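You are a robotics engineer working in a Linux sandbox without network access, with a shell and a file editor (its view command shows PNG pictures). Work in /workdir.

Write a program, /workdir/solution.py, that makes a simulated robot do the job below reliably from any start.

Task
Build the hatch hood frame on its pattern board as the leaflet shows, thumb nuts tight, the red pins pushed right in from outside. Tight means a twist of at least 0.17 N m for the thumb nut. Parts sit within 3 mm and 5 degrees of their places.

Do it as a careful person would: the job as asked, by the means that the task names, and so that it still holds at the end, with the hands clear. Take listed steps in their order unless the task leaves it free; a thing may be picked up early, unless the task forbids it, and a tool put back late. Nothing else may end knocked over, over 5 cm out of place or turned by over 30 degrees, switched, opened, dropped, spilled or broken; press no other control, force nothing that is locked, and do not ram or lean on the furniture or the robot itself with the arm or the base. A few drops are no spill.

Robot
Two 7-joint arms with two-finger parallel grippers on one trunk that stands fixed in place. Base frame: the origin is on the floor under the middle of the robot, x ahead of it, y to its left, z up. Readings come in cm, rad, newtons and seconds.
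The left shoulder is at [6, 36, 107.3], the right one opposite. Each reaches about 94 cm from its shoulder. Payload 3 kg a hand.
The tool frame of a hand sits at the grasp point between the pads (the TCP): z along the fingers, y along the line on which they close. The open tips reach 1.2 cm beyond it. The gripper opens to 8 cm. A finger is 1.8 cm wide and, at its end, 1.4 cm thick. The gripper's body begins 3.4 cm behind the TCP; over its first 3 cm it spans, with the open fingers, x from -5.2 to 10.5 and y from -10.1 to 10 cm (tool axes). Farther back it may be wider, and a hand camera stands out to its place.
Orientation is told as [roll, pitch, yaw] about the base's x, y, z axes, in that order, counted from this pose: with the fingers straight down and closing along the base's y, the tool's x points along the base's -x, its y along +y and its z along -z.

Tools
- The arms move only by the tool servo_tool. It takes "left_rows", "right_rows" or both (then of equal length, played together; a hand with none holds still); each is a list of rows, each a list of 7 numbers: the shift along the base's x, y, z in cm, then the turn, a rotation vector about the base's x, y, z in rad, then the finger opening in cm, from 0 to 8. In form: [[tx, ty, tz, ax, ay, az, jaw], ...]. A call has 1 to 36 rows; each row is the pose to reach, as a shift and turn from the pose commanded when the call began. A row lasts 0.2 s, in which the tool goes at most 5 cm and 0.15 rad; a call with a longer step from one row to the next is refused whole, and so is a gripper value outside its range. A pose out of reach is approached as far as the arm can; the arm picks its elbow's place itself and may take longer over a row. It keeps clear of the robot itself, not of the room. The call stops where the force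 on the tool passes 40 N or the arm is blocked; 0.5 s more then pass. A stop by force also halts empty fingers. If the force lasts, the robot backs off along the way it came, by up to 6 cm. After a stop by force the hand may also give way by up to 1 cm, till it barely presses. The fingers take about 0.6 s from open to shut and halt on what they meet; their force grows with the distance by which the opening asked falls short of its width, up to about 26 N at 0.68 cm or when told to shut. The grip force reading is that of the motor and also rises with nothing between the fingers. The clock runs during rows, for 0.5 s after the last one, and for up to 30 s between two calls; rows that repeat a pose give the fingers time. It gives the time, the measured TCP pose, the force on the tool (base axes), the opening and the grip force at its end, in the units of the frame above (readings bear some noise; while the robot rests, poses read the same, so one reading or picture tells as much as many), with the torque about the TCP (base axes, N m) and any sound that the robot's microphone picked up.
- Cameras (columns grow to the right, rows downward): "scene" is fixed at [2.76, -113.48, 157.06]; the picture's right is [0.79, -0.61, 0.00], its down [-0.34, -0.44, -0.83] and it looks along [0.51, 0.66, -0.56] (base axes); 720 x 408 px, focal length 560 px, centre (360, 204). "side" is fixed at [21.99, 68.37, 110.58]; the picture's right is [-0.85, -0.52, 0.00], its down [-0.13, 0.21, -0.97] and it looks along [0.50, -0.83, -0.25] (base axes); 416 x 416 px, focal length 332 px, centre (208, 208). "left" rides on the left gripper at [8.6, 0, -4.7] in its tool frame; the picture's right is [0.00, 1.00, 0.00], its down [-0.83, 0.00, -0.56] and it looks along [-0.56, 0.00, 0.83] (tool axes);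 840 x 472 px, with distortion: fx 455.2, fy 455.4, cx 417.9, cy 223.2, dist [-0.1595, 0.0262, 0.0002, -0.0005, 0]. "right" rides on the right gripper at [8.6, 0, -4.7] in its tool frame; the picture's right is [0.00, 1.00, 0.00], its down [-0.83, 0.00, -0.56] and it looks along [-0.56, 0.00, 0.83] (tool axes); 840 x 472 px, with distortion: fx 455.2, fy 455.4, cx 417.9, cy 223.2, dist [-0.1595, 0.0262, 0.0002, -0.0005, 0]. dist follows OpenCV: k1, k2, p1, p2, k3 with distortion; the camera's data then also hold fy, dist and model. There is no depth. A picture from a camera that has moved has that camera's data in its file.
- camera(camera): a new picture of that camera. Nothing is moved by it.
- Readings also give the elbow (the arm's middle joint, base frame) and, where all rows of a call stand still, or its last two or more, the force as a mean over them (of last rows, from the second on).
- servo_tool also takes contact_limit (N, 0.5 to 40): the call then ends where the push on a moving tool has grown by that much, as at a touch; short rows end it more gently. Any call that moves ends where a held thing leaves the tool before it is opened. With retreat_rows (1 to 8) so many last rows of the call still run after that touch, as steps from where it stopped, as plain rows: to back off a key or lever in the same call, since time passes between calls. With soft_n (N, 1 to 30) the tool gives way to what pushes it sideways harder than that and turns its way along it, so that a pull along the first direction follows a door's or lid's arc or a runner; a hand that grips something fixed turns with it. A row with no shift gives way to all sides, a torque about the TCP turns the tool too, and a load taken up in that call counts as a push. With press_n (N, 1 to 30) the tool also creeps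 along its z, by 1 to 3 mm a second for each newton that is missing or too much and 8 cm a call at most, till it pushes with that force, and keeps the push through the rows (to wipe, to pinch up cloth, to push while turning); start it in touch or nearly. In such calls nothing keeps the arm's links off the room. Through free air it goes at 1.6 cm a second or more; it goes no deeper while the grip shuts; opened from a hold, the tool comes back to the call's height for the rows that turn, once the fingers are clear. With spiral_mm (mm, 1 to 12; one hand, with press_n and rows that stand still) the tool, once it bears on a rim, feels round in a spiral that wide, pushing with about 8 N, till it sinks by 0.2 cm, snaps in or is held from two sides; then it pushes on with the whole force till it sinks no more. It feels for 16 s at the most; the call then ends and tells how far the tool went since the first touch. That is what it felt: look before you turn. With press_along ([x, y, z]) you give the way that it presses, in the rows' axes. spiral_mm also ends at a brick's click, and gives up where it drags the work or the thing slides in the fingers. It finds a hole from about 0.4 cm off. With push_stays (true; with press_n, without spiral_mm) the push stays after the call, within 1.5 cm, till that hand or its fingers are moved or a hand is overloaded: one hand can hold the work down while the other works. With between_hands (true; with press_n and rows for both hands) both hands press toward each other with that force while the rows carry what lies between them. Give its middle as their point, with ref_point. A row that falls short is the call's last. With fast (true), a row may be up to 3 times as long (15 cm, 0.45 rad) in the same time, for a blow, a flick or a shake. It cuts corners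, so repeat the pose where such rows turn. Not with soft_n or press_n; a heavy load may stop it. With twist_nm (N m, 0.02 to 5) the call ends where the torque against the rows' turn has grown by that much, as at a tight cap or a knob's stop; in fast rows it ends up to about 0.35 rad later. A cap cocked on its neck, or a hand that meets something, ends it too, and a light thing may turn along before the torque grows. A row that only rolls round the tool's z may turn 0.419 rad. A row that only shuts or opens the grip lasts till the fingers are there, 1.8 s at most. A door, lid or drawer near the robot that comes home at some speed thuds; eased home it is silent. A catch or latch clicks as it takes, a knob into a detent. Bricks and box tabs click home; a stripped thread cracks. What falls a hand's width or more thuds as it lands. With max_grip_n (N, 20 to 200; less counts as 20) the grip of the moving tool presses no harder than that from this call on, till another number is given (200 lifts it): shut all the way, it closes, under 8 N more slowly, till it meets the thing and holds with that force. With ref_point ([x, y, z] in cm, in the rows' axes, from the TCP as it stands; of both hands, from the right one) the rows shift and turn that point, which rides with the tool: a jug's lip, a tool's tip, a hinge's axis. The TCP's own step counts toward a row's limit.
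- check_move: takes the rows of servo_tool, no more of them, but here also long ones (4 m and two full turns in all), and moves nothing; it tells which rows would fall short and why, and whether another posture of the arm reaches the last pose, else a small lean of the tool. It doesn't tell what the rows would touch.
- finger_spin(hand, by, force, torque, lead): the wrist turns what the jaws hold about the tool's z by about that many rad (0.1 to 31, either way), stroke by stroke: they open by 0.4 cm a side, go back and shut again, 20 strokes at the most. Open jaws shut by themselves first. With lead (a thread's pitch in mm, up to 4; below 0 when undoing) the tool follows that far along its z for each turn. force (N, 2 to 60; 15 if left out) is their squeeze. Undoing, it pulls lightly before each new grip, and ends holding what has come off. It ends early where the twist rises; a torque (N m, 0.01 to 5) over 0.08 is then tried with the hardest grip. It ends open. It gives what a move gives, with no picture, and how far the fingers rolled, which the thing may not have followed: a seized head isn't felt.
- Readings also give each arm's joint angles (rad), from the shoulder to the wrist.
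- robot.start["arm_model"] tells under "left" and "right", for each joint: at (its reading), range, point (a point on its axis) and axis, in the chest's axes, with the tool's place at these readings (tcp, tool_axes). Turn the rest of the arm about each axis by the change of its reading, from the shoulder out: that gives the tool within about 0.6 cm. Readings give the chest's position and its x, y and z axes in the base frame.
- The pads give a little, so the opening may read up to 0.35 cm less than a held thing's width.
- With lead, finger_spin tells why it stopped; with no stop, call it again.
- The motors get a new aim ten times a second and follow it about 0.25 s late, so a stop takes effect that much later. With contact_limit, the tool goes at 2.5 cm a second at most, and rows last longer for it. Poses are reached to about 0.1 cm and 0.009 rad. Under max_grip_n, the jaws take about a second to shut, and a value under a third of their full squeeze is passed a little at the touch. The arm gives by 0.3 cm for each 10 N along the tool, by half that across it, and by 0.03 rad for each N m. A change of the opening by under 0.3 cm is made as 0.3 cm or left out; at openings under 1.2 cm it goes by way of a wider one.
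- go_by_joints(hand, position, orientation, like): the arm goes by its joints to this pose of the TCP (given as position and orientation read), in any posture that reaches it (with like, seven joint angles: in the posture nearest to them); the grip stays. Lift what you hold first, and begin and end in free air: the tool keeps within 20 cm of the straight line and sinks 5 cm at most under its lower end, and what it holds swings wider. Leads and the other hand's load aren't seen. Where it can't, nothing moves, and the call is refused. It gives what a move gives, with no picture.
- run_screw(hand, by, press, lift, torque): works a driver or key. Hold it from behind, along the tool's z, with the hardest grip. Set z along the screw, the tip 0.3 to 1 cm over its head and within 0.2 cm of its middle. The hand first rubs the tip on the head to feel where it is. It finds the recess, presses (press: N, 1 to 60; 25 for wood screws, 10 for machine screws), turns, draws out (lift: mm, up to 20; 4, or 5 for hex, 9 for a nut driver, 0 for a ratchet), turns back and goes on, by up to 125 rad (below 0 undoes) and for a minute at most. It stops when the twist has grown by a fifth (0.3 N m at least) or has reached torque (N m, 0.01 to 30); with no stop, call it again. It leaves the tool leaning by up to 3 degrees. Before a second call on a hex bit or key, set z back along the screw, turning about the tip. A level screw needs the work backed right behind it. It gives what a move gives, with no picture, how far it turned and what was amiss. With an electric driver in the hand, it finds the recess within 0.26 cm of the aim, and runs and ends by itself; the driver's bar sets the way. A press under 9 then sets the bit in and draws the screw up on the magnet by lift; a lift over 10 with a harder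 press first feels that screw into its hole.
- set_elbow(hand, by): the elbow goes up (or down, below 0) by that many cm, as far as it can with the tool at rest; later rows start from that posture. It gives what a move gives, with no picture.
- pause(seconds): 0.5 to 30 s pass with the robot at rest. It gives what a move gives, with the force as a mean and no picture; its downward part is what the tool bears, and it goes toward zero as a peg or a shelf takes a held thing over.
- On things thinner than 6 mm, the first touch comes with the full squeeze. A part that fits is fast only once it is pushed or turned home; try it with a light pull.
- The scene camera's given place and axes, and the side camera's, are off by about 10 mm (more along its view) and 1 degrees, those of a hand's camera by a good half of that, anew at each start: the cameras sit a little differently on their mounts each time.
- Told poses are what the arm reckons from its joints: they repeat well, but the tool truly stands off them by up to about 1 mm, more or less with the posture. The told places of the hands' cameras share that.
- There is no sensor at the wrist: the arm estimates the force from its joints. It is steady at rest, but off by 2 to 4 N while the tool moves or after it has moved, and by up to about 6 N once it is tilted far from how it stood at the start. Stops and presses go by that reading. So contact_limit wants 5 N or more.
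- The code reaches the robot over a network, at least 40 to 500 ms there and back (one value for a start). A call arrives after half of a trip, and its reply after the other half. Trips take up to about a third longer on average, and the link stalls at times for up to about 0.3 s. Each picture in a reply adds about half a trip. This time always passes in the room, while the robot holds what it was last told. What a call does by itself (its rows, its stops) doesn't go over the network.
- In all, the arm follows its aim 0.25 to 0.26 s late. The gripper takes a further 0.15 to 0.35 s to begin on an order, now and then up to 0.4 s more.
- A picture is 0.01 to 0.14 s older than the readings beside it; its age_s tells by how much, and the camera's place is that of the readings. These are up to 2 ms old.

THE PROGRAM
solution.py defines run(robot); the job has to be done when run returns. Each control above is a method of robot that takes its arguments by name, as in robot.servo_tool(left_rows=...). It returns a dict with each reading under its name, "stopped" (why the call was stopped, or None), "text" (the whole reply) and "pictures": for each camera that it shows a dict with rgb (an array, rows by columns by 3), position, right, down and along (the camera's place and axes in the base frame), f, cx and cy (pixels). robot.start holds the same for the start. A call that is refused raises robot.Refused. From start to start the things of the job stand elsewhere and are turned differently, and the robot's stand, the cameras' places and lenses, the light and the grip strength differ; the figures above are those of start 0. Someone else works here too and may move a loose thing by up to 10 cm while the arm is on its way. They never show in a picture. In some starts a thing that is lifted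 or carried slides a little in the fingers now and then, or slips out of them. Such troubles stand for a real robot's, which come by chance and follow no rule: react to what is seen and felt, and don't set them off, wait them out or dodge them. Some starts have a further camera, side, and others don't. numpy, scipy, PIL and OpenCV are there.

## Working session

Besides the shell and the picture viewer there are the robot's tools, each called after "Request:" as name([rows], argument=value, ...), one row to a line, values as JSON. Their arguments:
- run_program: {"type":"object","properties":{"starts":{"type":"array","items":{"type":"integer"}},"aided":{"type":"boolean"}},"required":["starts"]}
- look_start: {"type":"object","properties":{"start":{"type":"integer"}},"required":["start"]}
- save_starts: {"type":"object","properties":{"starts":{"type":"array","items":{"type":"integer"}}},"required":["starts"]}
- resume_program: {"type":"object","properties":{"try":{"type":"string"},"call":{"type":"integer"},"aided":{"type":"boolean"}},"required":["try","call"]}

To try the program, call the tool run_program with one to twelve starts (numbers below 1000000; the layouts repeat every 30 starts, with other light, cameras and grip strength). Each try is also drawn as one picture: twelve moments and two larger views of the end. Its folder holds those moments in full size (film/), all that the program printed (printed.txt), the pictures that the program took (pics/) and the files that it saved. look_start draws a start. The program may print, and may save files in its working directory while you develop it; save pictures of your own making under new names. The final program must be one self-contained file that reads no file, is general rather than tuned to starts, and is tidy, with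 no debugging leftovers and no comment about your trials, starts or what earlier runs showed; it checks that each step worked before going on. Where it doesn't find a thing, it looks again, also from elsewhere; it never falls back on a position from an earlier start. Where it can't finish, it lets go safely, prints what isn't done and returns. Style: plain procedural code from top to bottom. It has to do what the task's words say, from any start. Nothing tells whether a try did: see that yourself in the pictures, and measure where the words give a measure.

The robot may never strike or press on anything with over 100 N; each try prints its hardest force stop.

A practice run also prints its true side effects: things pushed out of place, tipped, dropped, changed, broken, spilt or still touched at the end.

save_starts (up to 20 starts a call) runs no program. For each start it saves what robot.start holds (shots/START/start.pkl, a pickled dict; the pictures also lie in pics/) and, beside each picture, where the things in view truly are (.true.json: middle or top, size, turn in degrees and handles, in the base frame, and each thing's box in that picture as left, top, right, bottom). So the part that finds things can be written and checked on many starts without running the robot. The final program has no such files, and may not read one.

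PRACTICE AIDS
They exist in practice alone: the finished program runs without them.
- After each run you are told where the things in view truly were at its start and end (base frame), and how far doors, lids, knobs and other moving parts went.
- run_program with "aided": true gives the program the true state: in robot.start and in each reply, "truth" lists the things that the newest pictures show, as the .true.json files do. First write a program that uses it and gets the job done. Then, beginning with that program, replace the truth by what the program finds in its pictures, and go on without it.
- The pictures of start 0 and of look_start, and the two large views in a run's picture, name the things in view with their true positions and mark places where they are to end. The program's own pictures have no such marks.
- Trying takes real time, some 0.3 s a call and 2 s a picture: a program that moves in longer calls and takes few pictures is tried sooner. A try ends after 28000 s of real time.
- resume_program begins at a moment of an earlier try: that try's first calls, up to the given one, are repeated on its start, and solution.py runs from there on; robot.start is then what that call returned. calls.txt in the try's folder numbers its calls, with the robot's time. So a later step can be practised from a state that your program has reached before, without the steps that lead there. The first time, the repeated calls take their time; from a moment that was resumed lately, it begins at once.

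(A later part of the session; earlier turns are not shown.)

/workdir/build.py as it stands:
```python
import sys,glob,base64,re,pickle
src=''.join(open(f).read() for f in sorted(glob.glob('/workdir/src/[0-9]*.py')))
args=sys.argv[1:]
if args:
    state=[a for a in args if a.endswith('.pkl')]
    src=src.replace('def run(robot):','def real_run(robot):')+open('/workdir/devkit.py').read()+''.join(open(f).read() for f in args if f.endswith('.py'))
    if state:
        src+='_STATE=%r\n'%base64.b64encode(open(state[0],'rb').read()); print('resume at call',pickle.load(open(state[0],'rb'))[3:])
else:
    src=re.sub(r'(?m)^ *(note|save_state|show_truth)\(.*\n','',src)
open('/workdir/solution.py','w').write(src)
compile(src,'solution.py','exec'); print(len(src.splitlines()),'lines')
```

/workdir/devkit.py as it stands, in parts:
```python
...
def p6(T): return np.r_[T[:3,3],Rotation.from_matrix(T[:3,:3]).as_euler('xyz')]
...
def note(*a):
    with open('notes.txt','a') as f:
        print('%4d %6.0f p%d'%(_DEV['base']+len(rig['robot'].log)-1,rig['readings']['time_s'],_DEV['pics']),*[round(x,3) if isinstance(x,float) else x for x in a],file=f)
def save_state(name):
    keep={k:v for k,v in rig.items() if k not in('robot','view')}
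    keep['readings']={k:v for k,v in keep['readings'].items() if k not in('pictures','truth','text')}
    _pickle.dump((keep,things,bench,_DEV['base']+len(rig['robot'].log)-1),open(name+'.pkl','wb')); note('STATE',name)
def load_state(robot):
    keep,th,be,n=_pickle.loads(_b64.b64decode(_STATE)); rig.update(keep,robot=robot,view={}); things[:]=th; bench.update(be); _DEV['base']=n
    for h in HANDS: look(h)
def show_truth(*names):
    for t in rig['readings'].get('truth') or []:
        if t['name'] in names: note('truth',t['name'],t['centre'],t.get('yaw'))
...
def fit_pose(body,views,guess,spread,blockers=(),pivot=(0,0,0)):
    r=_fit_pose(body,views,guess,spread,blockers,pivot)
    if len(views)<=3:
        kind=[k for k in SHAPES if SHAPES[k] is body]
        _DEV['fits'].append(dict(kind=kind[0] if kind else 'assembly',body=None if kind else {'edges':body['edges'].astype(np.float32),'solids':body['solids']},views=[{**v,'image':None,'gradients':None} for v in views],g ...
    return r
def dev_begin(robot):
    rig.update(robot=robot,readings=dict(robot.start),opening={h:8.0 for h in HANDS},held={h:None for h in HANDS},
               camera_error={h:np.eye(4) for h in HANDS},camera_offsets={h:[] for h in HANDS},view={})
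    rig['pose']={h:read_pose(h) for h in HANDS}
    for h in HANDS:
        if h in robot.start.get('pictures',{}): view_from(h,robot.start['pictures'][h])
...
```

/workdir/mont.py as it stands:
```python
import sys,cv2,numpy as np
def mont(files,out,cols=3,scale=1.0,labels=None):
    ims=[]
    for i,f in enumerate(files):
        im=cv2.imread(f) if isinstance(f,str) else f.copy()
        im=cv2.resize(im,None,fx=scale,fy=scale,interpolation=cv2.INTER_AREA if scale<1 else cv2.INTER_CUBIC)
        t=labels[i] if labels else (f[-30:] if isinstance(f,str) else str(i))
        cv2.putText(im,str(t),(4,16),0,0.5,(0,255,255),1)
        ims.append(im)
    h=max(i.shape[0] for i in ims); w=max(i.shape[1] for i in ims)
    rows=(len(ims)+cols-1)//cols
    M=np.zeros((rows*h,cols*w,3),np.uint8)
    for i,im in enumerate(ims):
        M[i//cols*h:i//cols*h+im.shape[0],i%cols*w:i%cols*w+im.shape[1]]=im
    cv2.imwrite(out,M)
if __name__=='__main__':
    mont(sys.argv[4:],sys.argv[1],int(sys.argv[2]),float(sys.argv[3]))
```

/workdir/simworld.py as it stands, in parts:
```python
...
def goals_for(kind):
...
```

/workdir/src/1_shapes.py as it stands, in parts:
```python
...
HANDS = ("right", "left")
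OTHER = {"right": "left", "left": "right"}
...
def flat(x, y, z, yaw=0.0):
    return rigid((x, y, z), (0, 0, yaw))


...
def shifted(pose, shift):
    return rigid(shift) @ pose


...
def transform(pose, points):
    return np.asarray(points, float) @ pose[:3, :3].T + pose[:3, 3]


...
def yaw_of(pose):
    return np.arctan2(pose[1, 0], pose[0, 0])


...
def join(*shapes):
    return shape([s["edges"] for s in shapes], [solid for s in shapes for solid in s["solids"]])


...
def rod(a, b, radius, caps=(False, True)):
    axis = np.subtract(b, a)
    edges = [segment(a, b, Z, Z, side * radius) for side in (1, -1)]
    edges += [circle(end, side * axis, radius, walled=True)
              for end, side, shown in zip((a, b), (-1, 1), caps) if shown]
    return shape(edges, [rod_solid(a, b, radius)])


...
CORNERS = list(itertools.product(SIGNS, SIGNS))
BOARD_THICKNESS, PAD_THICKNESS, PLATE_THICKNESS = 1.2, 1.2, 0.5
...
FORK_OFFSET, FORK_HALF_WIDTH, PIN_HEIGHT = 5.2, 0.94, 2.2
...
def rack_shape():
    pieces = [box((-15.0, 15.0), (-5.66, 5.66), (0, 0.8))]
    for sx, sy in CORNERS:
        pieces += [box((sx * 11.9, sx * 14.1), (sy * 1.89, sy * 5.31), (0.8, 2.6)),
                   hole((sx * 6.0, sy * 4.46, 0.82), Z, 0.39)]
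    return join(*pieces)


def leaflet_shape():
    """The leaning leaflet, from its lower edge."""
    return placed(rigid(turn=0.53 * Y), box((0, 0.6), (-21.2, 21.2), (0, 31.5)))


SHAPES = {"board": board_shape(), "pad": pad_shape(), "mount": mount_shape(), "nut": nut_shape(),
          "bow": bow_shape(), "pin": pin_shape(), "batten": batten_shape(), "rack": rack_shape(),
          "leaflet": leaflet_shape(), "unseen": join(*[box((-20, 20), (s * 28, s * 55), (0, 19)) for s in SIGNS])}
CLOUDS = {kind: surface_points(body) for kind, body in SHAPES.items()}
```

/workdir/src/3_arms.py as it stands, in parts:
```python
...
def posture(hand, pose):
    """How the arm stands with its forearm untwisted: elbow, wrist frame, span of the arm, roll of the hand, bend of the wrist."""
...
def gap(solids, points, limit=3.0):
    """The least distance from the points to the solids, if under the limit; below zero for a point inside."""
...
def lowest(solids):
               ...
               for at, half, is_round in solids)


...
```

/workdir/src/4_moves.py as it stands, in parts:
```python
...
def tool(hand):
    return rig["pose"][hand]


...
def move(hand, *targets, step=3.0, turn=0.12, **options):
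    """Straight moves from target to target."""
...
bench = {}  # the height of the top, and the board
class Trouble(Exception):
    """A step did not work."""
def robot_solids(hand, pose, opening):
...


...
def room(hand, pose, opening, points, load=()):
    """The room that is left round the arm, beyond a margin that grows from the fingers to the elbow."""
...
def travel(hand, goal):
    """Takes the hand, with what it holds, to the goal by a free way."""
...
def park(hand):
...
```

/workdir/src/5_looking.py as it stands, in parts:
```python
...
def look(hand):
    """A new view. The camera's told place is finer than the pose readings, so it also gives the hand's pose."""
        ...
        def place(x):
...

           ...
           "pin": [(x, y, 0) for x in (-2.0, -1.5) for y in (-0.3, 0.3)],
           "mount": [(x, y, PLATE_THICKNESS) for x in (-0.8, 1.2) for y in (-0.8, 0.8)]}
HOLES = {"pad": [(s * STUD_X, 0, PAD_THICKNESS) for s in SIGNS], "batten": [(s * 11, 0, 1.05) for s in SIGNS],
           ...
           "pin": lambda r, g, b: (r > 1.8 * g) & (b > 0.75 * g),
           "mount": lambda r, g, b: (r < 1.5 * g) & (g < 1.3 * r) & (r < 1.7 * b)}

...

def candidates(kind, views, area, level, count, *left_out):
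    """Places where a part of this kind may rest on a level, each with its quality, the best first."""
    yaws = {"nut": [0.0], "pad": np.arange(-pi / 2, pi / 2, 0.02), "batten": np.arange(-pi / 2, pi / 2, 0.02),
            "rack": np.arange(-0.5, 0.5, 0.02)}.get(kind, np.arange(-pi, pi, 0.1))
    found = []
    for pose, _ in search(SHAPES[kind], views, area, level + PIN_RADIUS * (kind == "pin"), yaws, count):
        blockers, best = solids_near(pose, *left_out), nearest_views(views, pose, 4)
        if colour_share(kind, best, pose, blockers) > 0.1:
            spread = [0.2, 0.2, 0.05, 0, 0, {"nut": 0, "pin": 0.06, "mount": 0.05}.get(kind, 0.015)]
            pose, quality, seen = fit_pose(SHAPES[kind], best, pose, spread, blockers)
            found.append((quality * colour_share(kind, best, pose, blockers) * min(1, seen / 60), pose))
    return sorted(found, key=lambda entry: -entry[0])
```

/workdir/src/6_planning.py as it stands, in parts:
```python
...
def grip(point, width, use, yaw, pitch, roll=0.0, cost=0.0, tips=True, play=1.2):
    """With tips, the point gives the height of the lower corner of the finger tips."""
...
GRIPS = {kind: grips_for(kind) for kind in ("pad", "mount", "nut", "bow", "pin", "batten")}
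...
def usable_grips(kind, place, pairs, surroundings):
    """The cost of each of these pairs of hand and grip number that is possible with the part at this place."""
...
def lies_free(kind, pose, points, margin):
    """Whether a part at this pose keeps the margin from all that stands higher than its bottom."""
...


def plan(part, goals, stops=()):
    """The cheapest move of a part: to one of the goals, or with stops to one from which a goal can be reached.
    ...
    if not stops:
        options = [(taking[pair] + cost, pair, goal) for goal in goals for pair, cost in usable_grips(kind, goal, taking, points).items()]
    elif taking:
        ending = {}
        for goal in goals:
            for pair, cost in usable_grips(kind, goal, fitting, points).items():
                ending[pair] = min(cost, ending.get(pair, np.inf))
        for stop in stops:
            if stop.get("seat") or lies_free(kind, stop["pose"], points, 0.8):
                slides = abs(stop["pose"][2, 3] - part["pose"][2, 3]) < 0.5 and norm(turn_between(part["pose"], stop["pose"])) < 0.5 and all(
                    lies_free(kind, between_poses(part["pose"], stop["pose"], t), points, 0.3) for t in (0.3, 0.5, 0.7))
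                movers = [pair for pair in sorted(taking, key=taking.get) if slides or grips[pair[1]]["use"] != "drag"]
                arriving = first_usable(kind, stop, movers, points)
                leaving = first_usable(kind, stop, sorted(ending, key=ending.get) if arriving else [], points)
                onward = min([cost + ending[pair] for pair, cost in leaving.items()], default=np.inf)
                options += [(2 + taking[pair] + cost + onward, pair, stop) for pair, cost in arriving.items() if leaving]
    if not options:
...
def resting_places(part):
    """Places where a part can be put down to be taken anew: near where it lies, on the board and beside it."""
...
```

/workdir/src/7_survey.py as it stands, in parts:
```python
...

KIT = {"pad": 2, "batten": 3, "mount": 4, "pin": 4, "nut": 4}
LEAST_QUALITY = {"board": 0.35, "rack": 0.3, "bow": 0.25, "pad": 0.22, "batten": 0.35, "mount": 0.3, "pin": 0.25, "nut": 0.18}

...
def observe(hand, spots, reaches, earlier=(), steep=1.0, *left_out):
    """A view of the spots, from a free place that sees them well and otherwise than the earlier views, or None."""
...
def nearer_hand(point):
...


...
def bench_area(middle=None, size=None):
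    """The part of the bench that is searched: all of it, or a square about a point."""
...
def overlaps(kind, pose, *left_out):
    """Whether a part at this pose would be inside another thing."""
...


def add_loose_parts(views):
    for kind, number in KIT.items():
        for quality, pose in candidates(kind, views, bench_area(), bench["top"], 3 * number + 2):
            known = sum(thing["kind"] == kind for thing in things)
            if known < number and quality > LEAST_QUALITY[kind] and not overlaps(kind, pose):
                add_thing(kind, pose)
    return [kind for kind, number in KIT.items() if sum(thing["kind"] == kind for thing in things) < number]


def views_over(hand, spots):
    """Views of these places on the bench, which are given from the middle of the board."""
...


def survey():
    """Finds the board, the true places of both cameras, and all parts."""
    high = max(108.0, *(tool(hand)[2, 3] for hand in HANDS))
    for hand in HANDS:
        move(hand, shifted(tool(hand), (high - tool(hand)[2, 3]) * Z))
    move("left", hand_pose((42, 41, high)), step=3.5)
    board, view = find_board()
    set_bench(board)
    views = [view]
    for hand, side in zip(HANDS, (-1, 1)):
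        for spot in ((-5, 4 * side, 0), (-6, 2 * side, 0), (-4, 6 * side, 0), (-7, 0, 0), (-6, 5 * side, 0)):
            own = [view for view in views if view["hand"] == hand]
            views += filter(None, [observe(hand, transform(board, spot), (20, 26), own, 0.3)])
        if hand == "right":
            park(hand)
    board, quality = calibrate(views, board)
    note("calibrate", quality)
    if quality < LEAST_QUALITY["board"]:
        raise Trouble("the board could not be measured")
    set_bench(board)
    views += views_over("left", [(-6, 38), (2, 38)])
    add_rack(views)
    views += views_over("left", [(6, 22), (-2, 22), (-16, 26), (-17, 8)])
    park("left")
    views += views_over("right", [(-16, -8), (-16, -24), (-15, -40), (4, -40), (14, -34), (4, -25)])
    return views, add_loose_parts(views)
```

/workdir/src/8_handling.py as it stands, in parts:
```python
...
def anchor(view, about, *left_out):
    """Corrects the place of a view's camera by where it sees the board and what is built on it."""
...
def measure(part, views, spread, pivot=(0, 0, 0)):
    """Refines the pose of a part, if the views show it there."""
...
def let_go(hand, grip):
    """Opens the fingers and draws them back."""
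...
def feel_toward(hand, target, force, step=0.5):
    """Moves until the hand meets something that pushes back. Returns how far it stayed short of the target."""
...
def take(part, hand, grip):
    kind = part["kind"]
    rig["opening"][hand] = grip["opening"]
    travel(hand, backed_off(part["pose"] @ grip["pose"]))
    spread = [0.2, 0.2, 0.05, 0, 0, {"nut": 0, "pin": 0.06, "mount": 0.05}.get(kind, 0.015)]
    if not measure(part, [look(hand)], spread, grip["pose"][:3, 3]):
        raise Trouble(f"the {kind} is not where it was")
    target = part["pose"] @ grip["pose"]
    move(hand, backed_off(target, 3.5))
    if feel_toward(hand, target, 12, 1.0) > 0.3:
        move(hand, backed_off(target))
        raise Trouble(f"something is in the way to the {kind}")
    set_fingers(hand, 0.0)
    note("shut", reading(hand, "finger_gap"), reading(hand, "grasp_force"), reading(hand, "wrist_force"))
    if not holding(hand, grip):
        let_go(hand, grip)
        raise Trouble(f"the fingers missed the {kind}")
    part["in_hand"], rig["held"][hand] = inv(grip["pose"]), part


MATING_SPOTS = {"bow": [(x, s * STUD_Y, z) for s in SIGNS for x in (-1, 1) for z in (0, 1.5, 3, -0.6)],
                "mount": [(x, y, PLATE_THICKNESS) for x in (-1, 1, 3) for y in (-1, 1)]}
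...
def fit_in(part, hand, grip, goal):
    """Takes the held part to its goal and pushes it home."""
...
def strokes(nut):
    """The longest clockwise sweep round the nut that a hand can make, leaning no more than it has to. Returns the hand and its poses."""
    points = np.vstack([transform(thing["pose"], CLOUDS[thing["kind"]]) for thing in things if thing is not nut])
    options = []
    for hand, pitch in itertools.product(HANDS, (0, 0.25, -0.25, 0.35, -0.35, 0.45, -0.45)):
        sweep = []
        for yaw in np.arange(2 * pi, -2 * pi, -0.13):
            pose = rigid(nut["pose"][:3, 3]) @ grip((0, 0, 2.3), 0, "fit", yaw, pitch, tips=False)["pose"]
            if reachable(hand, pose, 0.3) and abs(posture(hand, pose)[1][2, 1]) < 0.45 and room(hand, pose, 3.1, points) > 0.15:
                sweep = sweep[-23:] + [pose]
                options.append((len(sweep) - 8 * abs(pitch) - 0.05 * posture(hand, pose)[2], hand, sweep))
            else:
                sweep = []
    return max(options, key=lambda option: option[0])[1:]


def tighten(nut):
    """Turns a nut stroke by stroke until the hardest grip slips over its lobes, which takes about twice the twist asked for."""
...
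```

View /workdir/tmp/m.png

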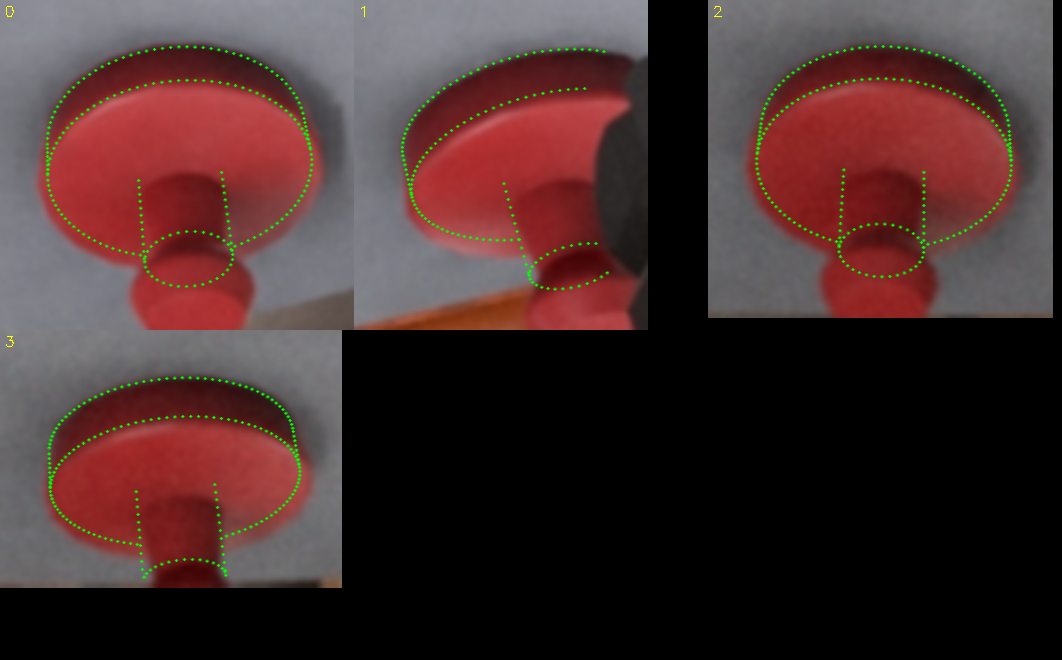

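```bash
cd /workdir && python - <<'E'
import re
def sub(f,a,b,n=1):
    s=open(f).read(); assert a in s,(f,a); open(f,'w').write(s.replace(a,b,n))
sub('src/1_shapes.py','''def leaflet_shape():''','''def weight_shape():
    """The red weight, which is no part of the job."""
    return join(rod((0, 0, 0), (0, 0, 1.4), 3.7, caps=(True, True)), rod((0, 0, 1.4), (0, 0, 3.8), 1.1), rod((0, 0, 3.8), (0, 0, 5.4), 1.5))


def leaflet_shape():''')
sub('src/1_shapes.py','''"rack": rack_shape(),
''','''"rack": rack_shape(), "weight": weight_shape(),
''')
sub('src/5_looking.py','''yaws = {"nut": [0.0], "pad"''','''yaws = {"nut": [0.0], "weight": [0.0], "pad"''')
sub('src/5_looking.py','''           "mount": [(x, y, PLATE_THICKNESS) for x in (-0.8, 1.2) for y in (-0.8, 0.8)]}''','''           "mount": [(x, y, PLATE_THICKNESS) for x in (-0.8, 1.2) for y in (-0.8, 0.8)],
           "weight": [(1.9 * sx, 1.9 * sy, 1.4) for sx, sy in CORNERS]}''')
sub('src/5_looking.py','''           "mount": lambda''','''           "weight": lambda r, g, b: (r > 1.8 * g) & (b > 0.75 * g),
           "mount": lambda''')
sub('src/5_looking.py','''            spread = [0.2, 0.2, 0.05, 0, 0, {"nut": 0, "pin": 0.06, "mount": 0.05}.get(kind, 0.015)]
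            pose, quality, seen = fit_pose(SHAPES[kind], best, pose, spread, blockers)''','''            pose, quality, seen = fit_pose(SHAPES[kind], best, pose, resting_spread(kind), blockers)''')
sub('src/5_looking.py','''def candidates(''','''def resting_spread(kind):
    """How well the pose of a part that lies flat is known before it is measured."""
    return np.array([0.2, 0.2, 0.05, 0, 0, {"nut": 0, "pin": 0.06, "mount": 0.05}.get(kind, 0.015)])


def candidates(''')
sub('src/6_planning.py','''if stop.get("seat") or lies_free(kind, stop["pose"], points, 0.8):''','''if lies_free(kind, stop["pose"], points, 0.8):''')
sub('src/7_survey.py','''KIT = {"pad": 2,''','''KIT = {"weight": 1, "pad": 2,''')
sub('src/7_survey.py','''"bow": 0.25, "pad"''','''"weight": 0.2, "bow": 0.25, "pad"''')
sub('src/7_survey.py','''    return [kind for kind, number in KIT.items() if sum(thing["kind"] == kind for thing in things) < number]
''','''    points = np.vstack([transform(thing["pose"], CLOUDS[thing["kind"]]) for thing in things])
    bench["covered"] = points[:, :2].min(0), points[:, :2].max(0)
    return [kind for kind, number in KIT.items() if kind != "weight" and sum(thing["kind"] == kind for thing in things) < number]
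''')
sub('src/7_survey.py','''    return views, add_loose_parts(views)
''','''    if add_loose_parts(views):
        views += look_over_bench()
        missing = add_loose_parts(views)
        if missing:
            raise Trouble(f"not all parts were found: {', '.join(missing)}")


def look_over_bench():
    """Views of all the bench, each from the hand on that side."""
    views = []
    for hand, ys in zip(HANDS, ((-42, -28, -12), (4, 20, 32))):
        park(OTHER[hand])
        views += views_over(hand, [(x, y) for y in ys for x in (-18, -4, 10)])
    return views


def find_again(part):
    """Looks for a part that is not where it was thought to be: first near there, from several sides, and then everywhere."""
    kind, spot, views = part["kind"], part["pose"][:3, 3] * (1, 1, 0) + bench["top"] * Z, []
    hand = nearer_hand(spot)
    park(OTHER[hand])
    for size in (14, 22, None):
        if size:
            for _ in range(2):
                views += filter(None, [observe(hand, [spot + 0.4 * size * np.array([sx, sy, 0]) for sx, sy in CORNERS], (25, 31, 37, 42), views)])
        else:
            views += look_over_bench()
        area = bench_area(spot, size + norm(CLOUDS[kind], axis=1).max() / 2) if size else bench_area()
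        found = [entry for level in (bench["top"], bench["board"][2, 3]) for entry in candidates(kind, views, area, level, 6, part)]
        for quality, pose in sorted(found, key=lambda entry: -entry[0]):
            note("found", kind, quality, p6(pose))
            if quality > LEAST_QUALITY[kind] and not overlaps(kind, pose, part):
                part["pose"] = pose
                return
    raise Trouble(f"a {kind} was lost")
''')
sub('src/8_handling.py','''    spread = [0.2, 0.2, 0.05, 0, 0, {"nut": 0, "pin": 0.06, "mount": 0.05}.get(kind, 0.015)]
    if not measure(part, [look(hand)], spread, grip["pose"][:3, 3]):''','''    if not measure(part, [look(hand)], resting_spread(kind), grip["pose"][:3, 3]):''')
sub('src/8_handling.py','''MATING_SPOTS =''','''def put_down(part, hand, grip, stop):
    """Drags or carries the held part to a resting place."""
    target = stop["pose"] @ inv(part["in_hand"])
    if grip["use"] == "drag":
        feel_toward(hand, target, 15)
    else:
        travel(hand, shifted(target, stop["way"]))
        feel_toward(hand, shifted(target, -0.2 * Z), 8)
    let_go(hand, grip)


MATING_SPOTS =''')
sub('src/8_handling.py','room(hand, pose, 3.1, points) > 0.15','room(hand, pose, 3.1, points) > 0.05')
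sub('devkit.py',"camera_offsets={h:[] for h in HANDS},view={})","camera_offsets={h:[] for h in HANDS},view={},drift={h:np.zeros(3) for h in HANDS})")
sub('devkit.py',"    for h in HANDS: look(h)\n","    if 'covered' not in bench:\n        P=np.vstack([transform(t['pose'],CLOUDS[t['kind']]) for t in things])[:,:2]; bench['covered']=(P.min(0),P.max(0))\n    for h in HANDS: look(h)\n")
E
cat > exp/e9.py <<'E'
NAMES={'pad':'teak pad','mount':'deck mount','nut':'thumb nut','bow':'hood bow','pin':'quick pin','batten':'roof batten'}
def do(kind,sx,sy):
    name=NAMES[kind]
    for it in range(3):
        goals=goals_for(kind,sx,sy)
        parts=[p for p in things if p['kind']==kind and not p['built']]
        res=[plan(p,goals) for p in parts]
        if min(r[0] for r in res)==np.inf: res=[plan(p,goals,resting_places(p)) for p in parts]
        k=int(np.argmin([r[0] for r in res])); c,hand,grip,goal=res[k]; part=parts[k]
        note('=====plan',kind,sx,sy,c,hand,grip and p6(grip['pose']),grip and grip['use'],p6(part['pose']),goal and p6(goal['pose']))
        park(OTHER[hand])
        take(part,hand,grip)
        if grip['use']!='drag': move(hand,shifted(tool(hand),2*Z),step=1.0)
        if any(goal is g for g in goals): break
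        put_down(part,hand,grip,goal)
        measure(part,[look(hand)],2*resting_spread(kind),grip['pose'][:3,3]); show_truth(name)
    fit_in(part,hand,grip,goal)
    if kind=='nut':
        part['pose']=shifted(goal['pose'],-0.8*Z); tighten(part)
    v=anchor(look(hand),part['pose'][:3,3]); show_truth(name)
    measure(part,[v],[.1,.1,.1,.01,.01,.03*(kind!='nut')]); note('final',p6(inv(goal['pose'])@part['pose']))
    l=inv(goal['pose'])@part['pose']
    if kind in('pad','mount'): part['pose']=goal['pose']@flat(l[0,3],l[1,3],0,yaw_of(l))
    if kind=='nut': part['pose']=shifted(goal['pose'],-0.8*Z)
    part['built']=True
E
cat > exp/r.py <<'E'
def dev_run(robot):
    load_state(robot)
    do('pad',0,1); save_state('s5')
    do('mount',-1,1); save_state('s6')
    do('mount',1,1); save_state('s7')
E
python build.py exp/e9.py exp/r.py runs/013_start0/s4.pkl
```

```text
resume at call (314,)
1478 lines
```

Request:
resume_program(try="013_start0", call=314, aided=true)

```text
start 0: the program crashed; ended at 878 s after 58 calls; force stops 0; side effects: none; picture: runs/014_start0/film.png
truly, at the start (base frame, cm): teak pad middle [69.3, 5.0, 75.0], turned -88.0 degrees; teak pad middle [78.8, 11.1, 75.0], turned -88.0 degrees; deck mount middle [67.9, -53.5, 75.6], turned -71.0 degrees; quick pin middle [58.7, -18.3, 74.7], turned -167.0 degrees; deck mount middle [71.6, -59.9, 75.6], turned 94.0 degrees; quick pin middle [56.6, -27.7, 74.7], turned 175.0 degrees; deck mount middle [91.3, -58.2, 75.6], turned -77.0 degrees; quick pin middle [57.3, -34.6, 74.7], turned -150.0 degrees; deck mount middle [57.7, -55.2, 75.6], turned 150.0 degrees; quick pin middle [57.2, -44.8, 74.7], turned -167.0 degrees; hood bow middle [74.0, 27.1, 83.6], turned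 0.0 degrees; hood bow middle [74.0, 19.9, 83.6], turned 0.0 degrees; roof batten middle [75.5, -36.5, 74.5], turned -93.0 degrees; roof batten middle [74.6, -41.3, 74.5], turned -88.0 degrees; roof batten middle [74.2, -47.2, 74.5], turned -93.0 degrees; thumb nut middle [56.2, 12.9, 75.0], turned -107.0 degrees
truly, at the end (base frame, cm): teak pad middle [75.9, -29.0, 76.2], turned -90.0 degrees; teak pad middle [75.9, -3.1, 76.2], turned -90.0 degrees; deck mount middle [84.4, -29.0, 78.0], turned -90.0 degrees; quick pin middle [58.7, -18.3, 74.7], turned -167.0 degrees; deck mount middle [67.4, -3.0, 78.0], turned 90.0 degrees; quick pin middle [56.6, -27.7, 74.7], turned 175.0 degrees; deck mount middle [91.3, -58.2, 75.6], turned -77.0 degrees; quick pin middle [57.3, -34.6, 74.7], turned -150.0 degrees; deck mount middle [67.4, -29.0, 78.0], turned 90.0 degrees; quick pin middle [57.2, -44.8, 74.7], turned -167.0 degrees; hood bow middle [74.0, 27.1, 83.6], turned 0.0 degrees; hood bow middle [74.0, 19.9, 83.6], turned 0.0 degrees; roof batten middle [75.5, -36.5, 74.5], turned -93.0 degrees; roof batten middle [74.6, -41.3, 74.5], turned -88.0 degrees; roof batten middle [74.2, -47.2, 74.5], turned -93.0 degrees; thumb nut middle [56.2, 12.9, 75.0], turned -107.0 degrees
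Traceback (most recent call last):
  File "solution.py", line 1444, in run
    try: dev_run(rec)
         ~~~~~~~^^^^^
  File "solution.py", line 1477, in dev_run
    do('mount',1,1); save_state('s7')
    ~~^^^^^^^^^^^^^
  File "solution.py", line 1458, in do
    park(OTHER[hand])
         ~~~~~^^^^^^
KeyError: None
```

```bash
cd /workdir; cut -c1-230 runs/014_start0/notes.txt | grep -v '!!'
```

```text
 316    753 p2 =====plan pad 0 1 8.581 left [-8.404 -0.143  2.712  3.142 -0.3    0.942] drag [78.826 11.045 74.017  0.     0.     0.028] [69.826  6.045 74.017  0.     0.     0.028]
 321    773 p3 measure pad 0.779 192 [ 0.013  0.008 -0.01   0.     0.    -0.002]
 323    777 p3 feel False [0. 0. 0.] [-0.1 -0.6  0.2]
 324    778 p3 shut 0.46 25.6 [ 0.  -0.5  0.2]
 325    784 p3 feel False [0. 0. 0.] [ 0.1  2.3 -0.4]
 328    787 p4 measure pad 0.702 179 [-0.006  0.851 -0.029  0.     0.     0.107]
 328    787 p4 truth teak pad [75.9, -29.0, 76.2] -90.0
 328    787 p4 truth teak pad [69.8, 7.0, 75.0] -82.0
 328    787 p4 =====plan pad 0 1 2.697 right [-0.119  0.     1.555  3.142 -0.2   -0.   ] fit [69.797  6.895 73.988 -0.     0.     0.136] [75.866 -3.075 75.247  0.     0.    -0.001]
 333    803 p5 measure pad 0.754 119 [-0.041  0.182  0.079  0.     0.     0.001]
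 335    807 p5 feel False [0. 0. 0.] [-1.6  0.4 -0.3]
 336    809 p5 shut 3.54 25.6 [-0.6  1.1 -2.4]
 339    813 p6 anchor right 0.734 88 [-0.036  0.075  0.121] [ 0.    -0.002  0.002]
 341    816 p7 anchor right 0.89 73 [-0.036  0.149  0.11 ] [ 0.    -0.001 -0.   ]
 341    816 p7 measure pad 0.616 56 [-0.035 -0.083 -0.034 -0.002 -0.005 -0.004]
 341    816 p7 align [0.035 0.083 0.034] [0.002 0.005 0.004]
 343    818 p8 anchor right 0.893 73 [-0.036  0.139  0.105] [-0.    -0.001 -0.001]
 343    818 p8 measure pad 0.625 56 [ 0.042  0.031 -0.003  0.001  0.001 -0.003]
 343    818 p8 align [-0.042 -0.031  0.003] [-0.001 -0.001  0.003]
 345    820 p9 anchor right 0.901 73 [-0.036  0.133  0.112] [-0.    -0.001 -0.001]
 345    820 p9 measure pad 0.627 56 [-0.037 -0.027 -0.004 -0.003  0.002  0.005]
 345    820 p9 align [0.037 0.027 0.004] [ 0.003 -0.002 -0.005]
 347    822 p10 anchor right 0.891 73 [-0.036  0.149  0.115] [ 0.    -0.001 -0.001]
 347    822 p10 measure pad 0.609 59 [-0.009 -0.019 -0.    -0.001  0.    -0.003]
 347    822 p10 align [0.009 0.019 0.   ] [ 0.001 -0.     0.003]
 348    826 p10 feel False [0. 0. 0.] [-0.1  0.1  0.4]
 349    826 p11 anchor right 0.651 97 [-0.042  0.165  0.113] [-0.002 -0.001  0.   ]
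 349    826 p11 measure pad 0.453 57 [ 0.117  0.012  0.037  0.001 -0.021 -0.002]
 349    826 p11 seated [-0.107  0.007  0.113] [0.    0.02  0.005]
 352    830 p12 anchor right 0.844 179 [0.009 0.137 0.102] [-0.002 -0.    -0.002]
 352    830 p12 truth teak pad [75.9, -29.0, 76.2] -90.0
 352    830 p12 truth teak pad [75.9, -3.1, 76.2] -90.0
 352    830 p12 measure pad 0.533 120 [-0.038 -0.033  0.075  0.     0.005  0.006]
 352    830 p12 final [ 0.068 -0.04  -0.038  0.    -0.016  0.001]
 352    830 p12 STATE s5
 352    830 p12 =====plan mount -1 1 3.515 right [ 5.26  -0.     2.184  3.142  0.1   -0.   ] watched [ 74.278 -59.716  74.159   0.      0.     -3.064] [70.1   -3.095 76.447  0.     0.     3.141]
 356    840 p13 measure mount 0.563 394 [ 0.004  0.003  0.01   0.     0.    -0.009]
 358    844 p13 feel False [0. 0. 0.] [0.7 1.4 0.7]
 359    846 p13 shut 1.91 25.9 [ 0.   1.7 -1.8]
 365    869 p15 anchor left 0.773 641 [ 0.029 -0.02  -0.03 ] [ 0.001 -0.    -0.002]
 365    869 p15 anchor left 0.737 610 [ 0.029 -0.021  0.002] [-0.    -0.002 -0.001]
 365    869 p15 measure mount 0.693 373 [-0.032  0.136 -0.098  0.001 -0.001 -0.003]
 365    869 p15 align [-0.031  0.136  0.098] [ 0.001 -0.001  0.003]
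 367    871 p16 anchor left 0.731 611 [ 0.02  -0.011  0.013] [-0.    -0.002 -0.001]
 367    871 p16 measure mount 0.737 160 [-0.016 -0.041 -0.004 -0.001  0.003  0.004]
 367    871 p16 align [-0.016 -0.041  0.004] [-0.001  0.003 -0.004]
 368    874 p16 feel False [0. 0. 0.] [-2.6  1.5  3.2]
 369    874 p17 anchor left 0.732 638 [0.002 0.002 0.043] [-0.001 -0.001 -0.001]
 369    874 p17 measure mount 0.72 110 [-0.038  0.062  0.122  0.008  0.016 -0.002]
 369    874 p17 seated [-0.054  0.022  0.028] [ 0.007  0.019 -0.002]
 372    878 p18 anchor right 0.734 547 [-0.044  0.041  0.112] [-0.004 -0.002 -0.002]
 372    878 p18 truth deck mount [84.4, -29.0, 78.0] -90.0
 372    878 p18 truth deck mount [67.4, -3.0, 78.0] 90.0
 372    878 p18 truth deck mount [91.3, -58.2, 75.6] -77.0
 372    878 p18 truth deck mount [67.4, -29.0, 78.0] 90.0
 372    878 p18 measure mount 0.564 390 [ 0.038 -0.036  0.071 -0.007 -0.017 -0.003]
 372    878 p18 final [-0.014 -0.014  0.042 -0.     0.002 -0.001]
 372    878 p18 STATE s6
 372    878 p18 =====plan mount 1 1 inf None None None [ 88.658 -58.822  74.143   0.      0.      0.233] None
 372    878 p18 STATE crash
```

```bash
cd /workdir && for r in runs/00[789]* runs/01*; do echo $r $(stat -c '%y' $r/solution.py $r/film.png | cut -c12-19) $(tail -1 $r/calls.txt | cut -c1-60); done; head -5 runs/014_start0/calls.txt; ls -la --time-style=full-iso runs/014_start0 | cut -c30-
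```

```text
runs/007_start0 13:56:27 00:00:00 35 65.3 s camera
runs/007_start11 13:56:27 00:00:00 38 68.3 s camera
runs/007_start14 13:56:27 00:00:00 38 65.2 s camera
runs/007_start2 13:56:27 00:00:00 37 75.2 s camera
runs/008_start0 14:48:08 00:00:00 12 24.9 s camera
runs/008_start11 14:48:08 00:00:00 12 23.4 s camera
runs/009_start0 14:50:56 00:00:00 62 149.5 s camera
runs/009_start11 14:50:55 00:00:00 59 148.1 s camera
runs/010_start0 14:55:22 00:00:00 122 246.2 s camera
runs/011_start0 15:00:10 00:00:00 136 436.7 s camera
runs/012_start0 15:06:40 00:00:00 185 524.7 s camera
runs/013_start0 15:18:50 00:00:00 314 752.8 s camera
runs/014_start0 16:01:49 00:00:00 372 878.1 s camera
1 1.1 s servo_tool
2 2.3 s servo_tool
3 5.8 s servo_tool
4 8.8 s servo_tool
5 9.1 s camera

4096 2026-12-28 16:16:46.252915076 +0000 .
4096 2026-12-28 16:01:49.516882301 +0000 ..
8085 1970-01-01 00:00:00.000000000 +0000 calls.txt
5713 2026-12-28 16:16:13.958137242 +0000 crash.pkl
4096 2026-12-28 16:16:46.220915075 +0000 film
2377 1970-01-01 00:00:00.000000000 +0000 film.png
6796 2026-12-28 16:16:13.964913896 +0000 fits.pkl
5471 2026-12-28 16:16:13.958668462 +0000 log.pkl
4472 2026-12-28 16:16:13.958137242 +0000 notes.txt
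4096 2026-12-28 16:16:13.413493024 +0000 pics
 535 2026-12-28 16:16:13.968913896 +0000 printed.txt
5056 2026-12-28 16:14:49.968305698 +0000 s5.pkl
5713 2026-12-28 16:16:13.510668049 +0000 s6.pkl
2440 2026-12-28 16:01:49.522673546 +0000 solution.py
```

```bash
cd /workdir && for r in runs/00[789]* runs/01*; do echo $r $(stat -c '%y' $r/solution.py $r/log.pkl $r/film | cut -c12-19) $(tail -1 $r/calls.txt | cut -c1-60); done; nproc
```

```text
runs/007_start0 13:56:27 13:57:25 13:57:31 35 65.3 s camera
runs/007_start11 13:56:27 13:57:32 13:57:36 38 68.3 s camera
runs/007_start14 13:56:27 13:57:29 13:57:35 38 65.2 s camera
runs/007_start2 13:56:27 13:57:31 13:57:36 37 75.2 s camera
runs/008_start0 14:48:08 14:48:29 14:48:33 12 24.9 s camera
runs/008_start11 14:48:08 14:48:28 14:48:33 12 23.4 s camera
runs/009_start0 14:50:56 14:53:13 14:53:29 62 149.5 s camera
runs/009_start11 14:50:55 14:53:13 14:53:29 59 148.1 s camera
runs/010_start0 14:55:22 14:59:05 14:59:26 122 246.2 s camera
runs/011_start0 15:00:10 15:05:46 15:05:59 136 436.7 s camera
runs/012_start0 15:06:40 15:12:46 15:13:06 185 524.7 s camera
runs/013_start0 15:18:50 15:31:19 15:31:37 314 752.8 s camera
runs/014_start0 16:01:49 16:16:13 16:16:46 372 878.1 s camera
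2
```

```bash
cd /workdir && export OMP_NUM_THREADS=1 OPENBLAS_NUM_THREADS=1 && cat t9.py | head -30; cat > t16.py <<'E'
from lib import *
load_state('014_start0/s6')
part=[p for p in things if p['kind']=='mount' and not p['built']][0]; kind='mount'; grips=GRIPS[kind]
goals=goals_for('mount',1,1)
points = np.vstack([transform(thing["pose"], CLOUDS[thing["kind"]]) for thing in things if thing is not part])
pairs = list(itertools.product(HANDS, range(len(grips))))
fitting = [pair for pair in pairs if grips[pair[1]]["use"] in ("fit", "watched")]
d=lambda c:[(h,grips[k]['use'],p6(grips[k]['pose'])[3:].round(1).tolist(),round(v,1)) for (h,k),v in sorted(c.items(),key=lambda e:e[1])[:5]]
print(bench['covered'],p6(bench['board']))
print('taking',d(usable_grips(kind, {"pose": part["pose"], "way": 3 * Z}, pairs, points)))
print('ending',d(usable_grips(kind, goals[0], fitting, points)))
print(len(resting_places(part)))
E
python t16.py
```

```text
from simworld import *
def why(hand,pose,w,points):
    S=robot_solids(hand,pose,w); po=posture(hand,pose)
    g=[min(gap([s],points),lowest([s])-74) for s in S]
    k=int(np.argmin(g[6:]))+6
    return 'span %.1f roll %.2f bend %.2f fing %.2f body %.2f(#%d)'%(*po[2:],min(g[:6]),g[k],k-6)
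if __name__=='__main__':
  for s in (0,2):
    world(s)
    for kind in ('pad','mount','nut','bow'):
        for p,g in zip([p for p in things if p['kind']==kind],goals_for(kind)): p['pose']=g[0]['pose']
    pts=np.vstack([transform(t['pose'],CLOUDS[t['kind']]) for t in things])
    for gi,h in ((3,'right'),(0,'left')):
        for pitch in (0.5,0.65,0.8):
            g=grip((-1.75, 0, 0.12 - PIN_RADIUS),1.48,0,True,pi,pitch,0,True)
            for r in (0,3,6,9,12):
                G=goals_for('pin')[gi][r]; print(s,gi,h,pitch,round(r*.1-.6,1),why(h,G['pose']@g['pose'],2.7,pts))
(array([ 55.037, -61.64 ]), array([106.514,  29.037])) [ 75.858 -16.075  75.247   0.      0.     -0.001]
taking [('right', 'drag', [3.1, -0.6, -0.4], np.float64(2.6)), ('right', 'drag', [3.1, -0.4, -0.4], np.float64(2.9)), ('right', 'drag', [3.1, -0.9, 0.4], np.float64(4.1))]
ending [('right', 'watched', [3.1, -0.6, -0.0], np.float64(3.0))]
64
```

```bash
cd /workdir && export OMP_NUM_THREADS=1 OPENBLAS_NUM_THREADS=1 && cat > t16.py <<'E'
from lib import *
def why(hand,pose,w,points):
    S=robot_solids(hand,pose,w); po=posture(hand,pose)
    g=[min(gap([s],points),lowest([s])-74) for s in S]
    k=int(np.argmin(g[6:]))+6
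    return 'span %.1f roll %.2f bend %.2f fing %.2f body %.2f(#%d)'%(*po[2:],min(g[:6]),g[k],k-6)
if __name__=='__main__':
  for st in ('s5','s6'):
    load_state('014_start0/'+st)
    kind='mount'; grips=GRIPS[kind]
    goals=goals_for('mount',1,1)
    points = np.vstack([transform(thing["pose"], CLOUDS[thing["kind"]]) for thing in things]+[transform(goals[0]['pose'],CLOUDS[kind])])
    for yaw in (0,pi):
      for p in (0.3,0.4,0.5,0.6,0.7,0.8):
        g=grip((FORK_OFFSET, 0, 0.9), 1.88, 'fit', yaw, p*(1 if yaw else -1))
        print(st,round(yaw),p,*[h[0]+' '+why(h,goals[0]['pose']@g['pose'],3.1,points) for h in HANDS])
E
python t16.py
```

```text
s5 0 0.3 r span 73.9 roll -0.45 bend 0.93 fing 0.44 body 2.13(#0) l span 76.5 roll 0.52 bend 0.95 fing 0.44 body 2.13(#0)
s5 0 0.4 r span 72.6 roll -0.48 bend 0.82 fing 0.43 body 2.11(#7) l span 75.2 roll 0.55 bend 0.84 fing 0.43 body 2.11(#7)
s5 0 0.5 r span 71.4 roll -0.52 bend 0.61 fing 0.43 body 1.10(#7) l span 74.1 roll 0.60 bend 0.74 fing 0.43 body 1.10(#7)
s5 0 0.6 r span 70.5 roll -0.58 bend 0.42 fing 0.45 body 0.14(#7) l span 73.2 roll 0.66 bend 0.64 fing 0.45 body 0.14(#7)
s5 0 0.7 r span 69.8 roll -0.65 bend 0.28 fing 0.46 body -0.66(#7) l span 72.5 roll 0.73 bend 0.54 fing 0.46 body -0.66(#7)
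s5 0 0.8 r span 69.4 roll -0.75 bend 0.15 fing 0.43 body -1.08(#7) l span 72.0 roll 0.83 bend 0.45 fing 0.43 body -1.08(#7)
s5 3 0.3 r span 73.9 roll 2.69 bend 0.93 fing 0.44 body 1.45(#7) l span 76.5 roll -2.62 bend 0.95 fing 0.44 body 1.45(#7)
s5 3 0.4 r span 72.6 roll 2.66 bend 0.82 fing 0.43 body 2.11(#0) l span 75.2 roll -2.59 bend 0.84 fing 0.43 body 2.11(#0)
s5 3 0.5 r span 71.4 roll 2.62 bend 0.61 fing 0.43 body 2.10(#0) l span 74.1 roll -2.54 bend 0.74 fing 0.43 body 2.10(#0)
s5 3 0.6 r span 70.5 roll 2.56 bend 0.42 fing 0.45 body 2.08(#2) l span 73.2 roll -2.48 bend 0.64 fing 0.45 body 2.08(#2)
s5 3 0.7 r span 69.8 roll 2.49 bend 0.28 fing 0.46 body 1.67(#2) l span 72.5 roll -2.41 bend 0.54 fing 0.46 body 1.67(#2)
s5 3 0.8 r span 69.4 roll 2.40 bend 0.15 fing 0.43 body 1.27(#2) l span 72.0 roll -2.31 bend 0.45 fing 0.43 body 1.27(#2)
s6 0 0.3 r span 73.9 roll -0.45 bend 0.93 fing 0.44 body 2.13(#0) l span 76.5 roll 0.52 bend 0.95 fing 0.44 body 2.13(#0)
s6 0 0.4 r span 72.6 roll -0.48 bend 0.82 fing 0.43 body 2.11(#7) l span 75.2 roll 0.55 bend 0.84 fing 0.43 body 2.11(#7)
s6 0 0.5 r span 71.4 roll -0.52 bend 0.61 fing 0.43 body 1.10(#7) l span 74.1 roll 0.60 bend 0.74 fing 0.43 body 1.10(#7)
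s6 0 0.6 r span 70.5 roll -0.58 bend 0.42 fing 0.45 body 0.14(#7) l span 73.2 roll 0.66 bend 0.64 fing 0.45 body 0.14(#7)
s6 0 0.7 r span 69.8 roll -0.65 bend 0.28 fing 0.46 body -0.66(#7) l span 72.5 roll 0.73 bend 0.54 fing 0.46 body -0.66(#7)
s6 0 0.8 r span 69.4 roll -0.75 bend 0.15 fing 0.43 body -1.34(#9) l span 72.0 roll 0.83 bend 0.45 fing 0.43 body -1.08(#7)
s6 3 0.3 r span 73.9 roll 2.69 bend 0.93 fing 0.44 body 1.45(#7) l span 76.5 roll -2.62 bend 0.95 fing 0.44 body 1.45(#7)
s6 3 0.4 r span 72.6 roll 2.66 bend 0.82 fing 0.43 body 2.11(#0) l span 75.2 roll -2.59 bend 0.84 fing 0.43 body 2.11(#0)
s6 3 0.5 r span 71.4 roll 2.62 bend 0.61 fing 0.43 body 2.10(#0) l span 74.1 roll -2.54 bend 0.74 fing 0.43 body 2.10(#0)
s6 3 0.6 r span 70.5 roll 2.56 bend 0.42 fing 0.45 body 2.08(#2) l span 73.2 roll -2.48 bend 0.64 fing 0.45 body 2.08(#2)
s6 3 0.7 r span 69.8 roll 2.49 bend 0.28 fing 0.46 body 1.27(#9) l span 72.5 roll -2.41 bend 0.54 fing 0.46 body 1.67(#2)
s6 3 0.8 r span 69.4 roll 2.40 bend 0.15 fing 0.43 body -1.34(#9) l span 72.0 roll -2.31 bend 0.45 fing 0.43 body 1.27(#2)
```

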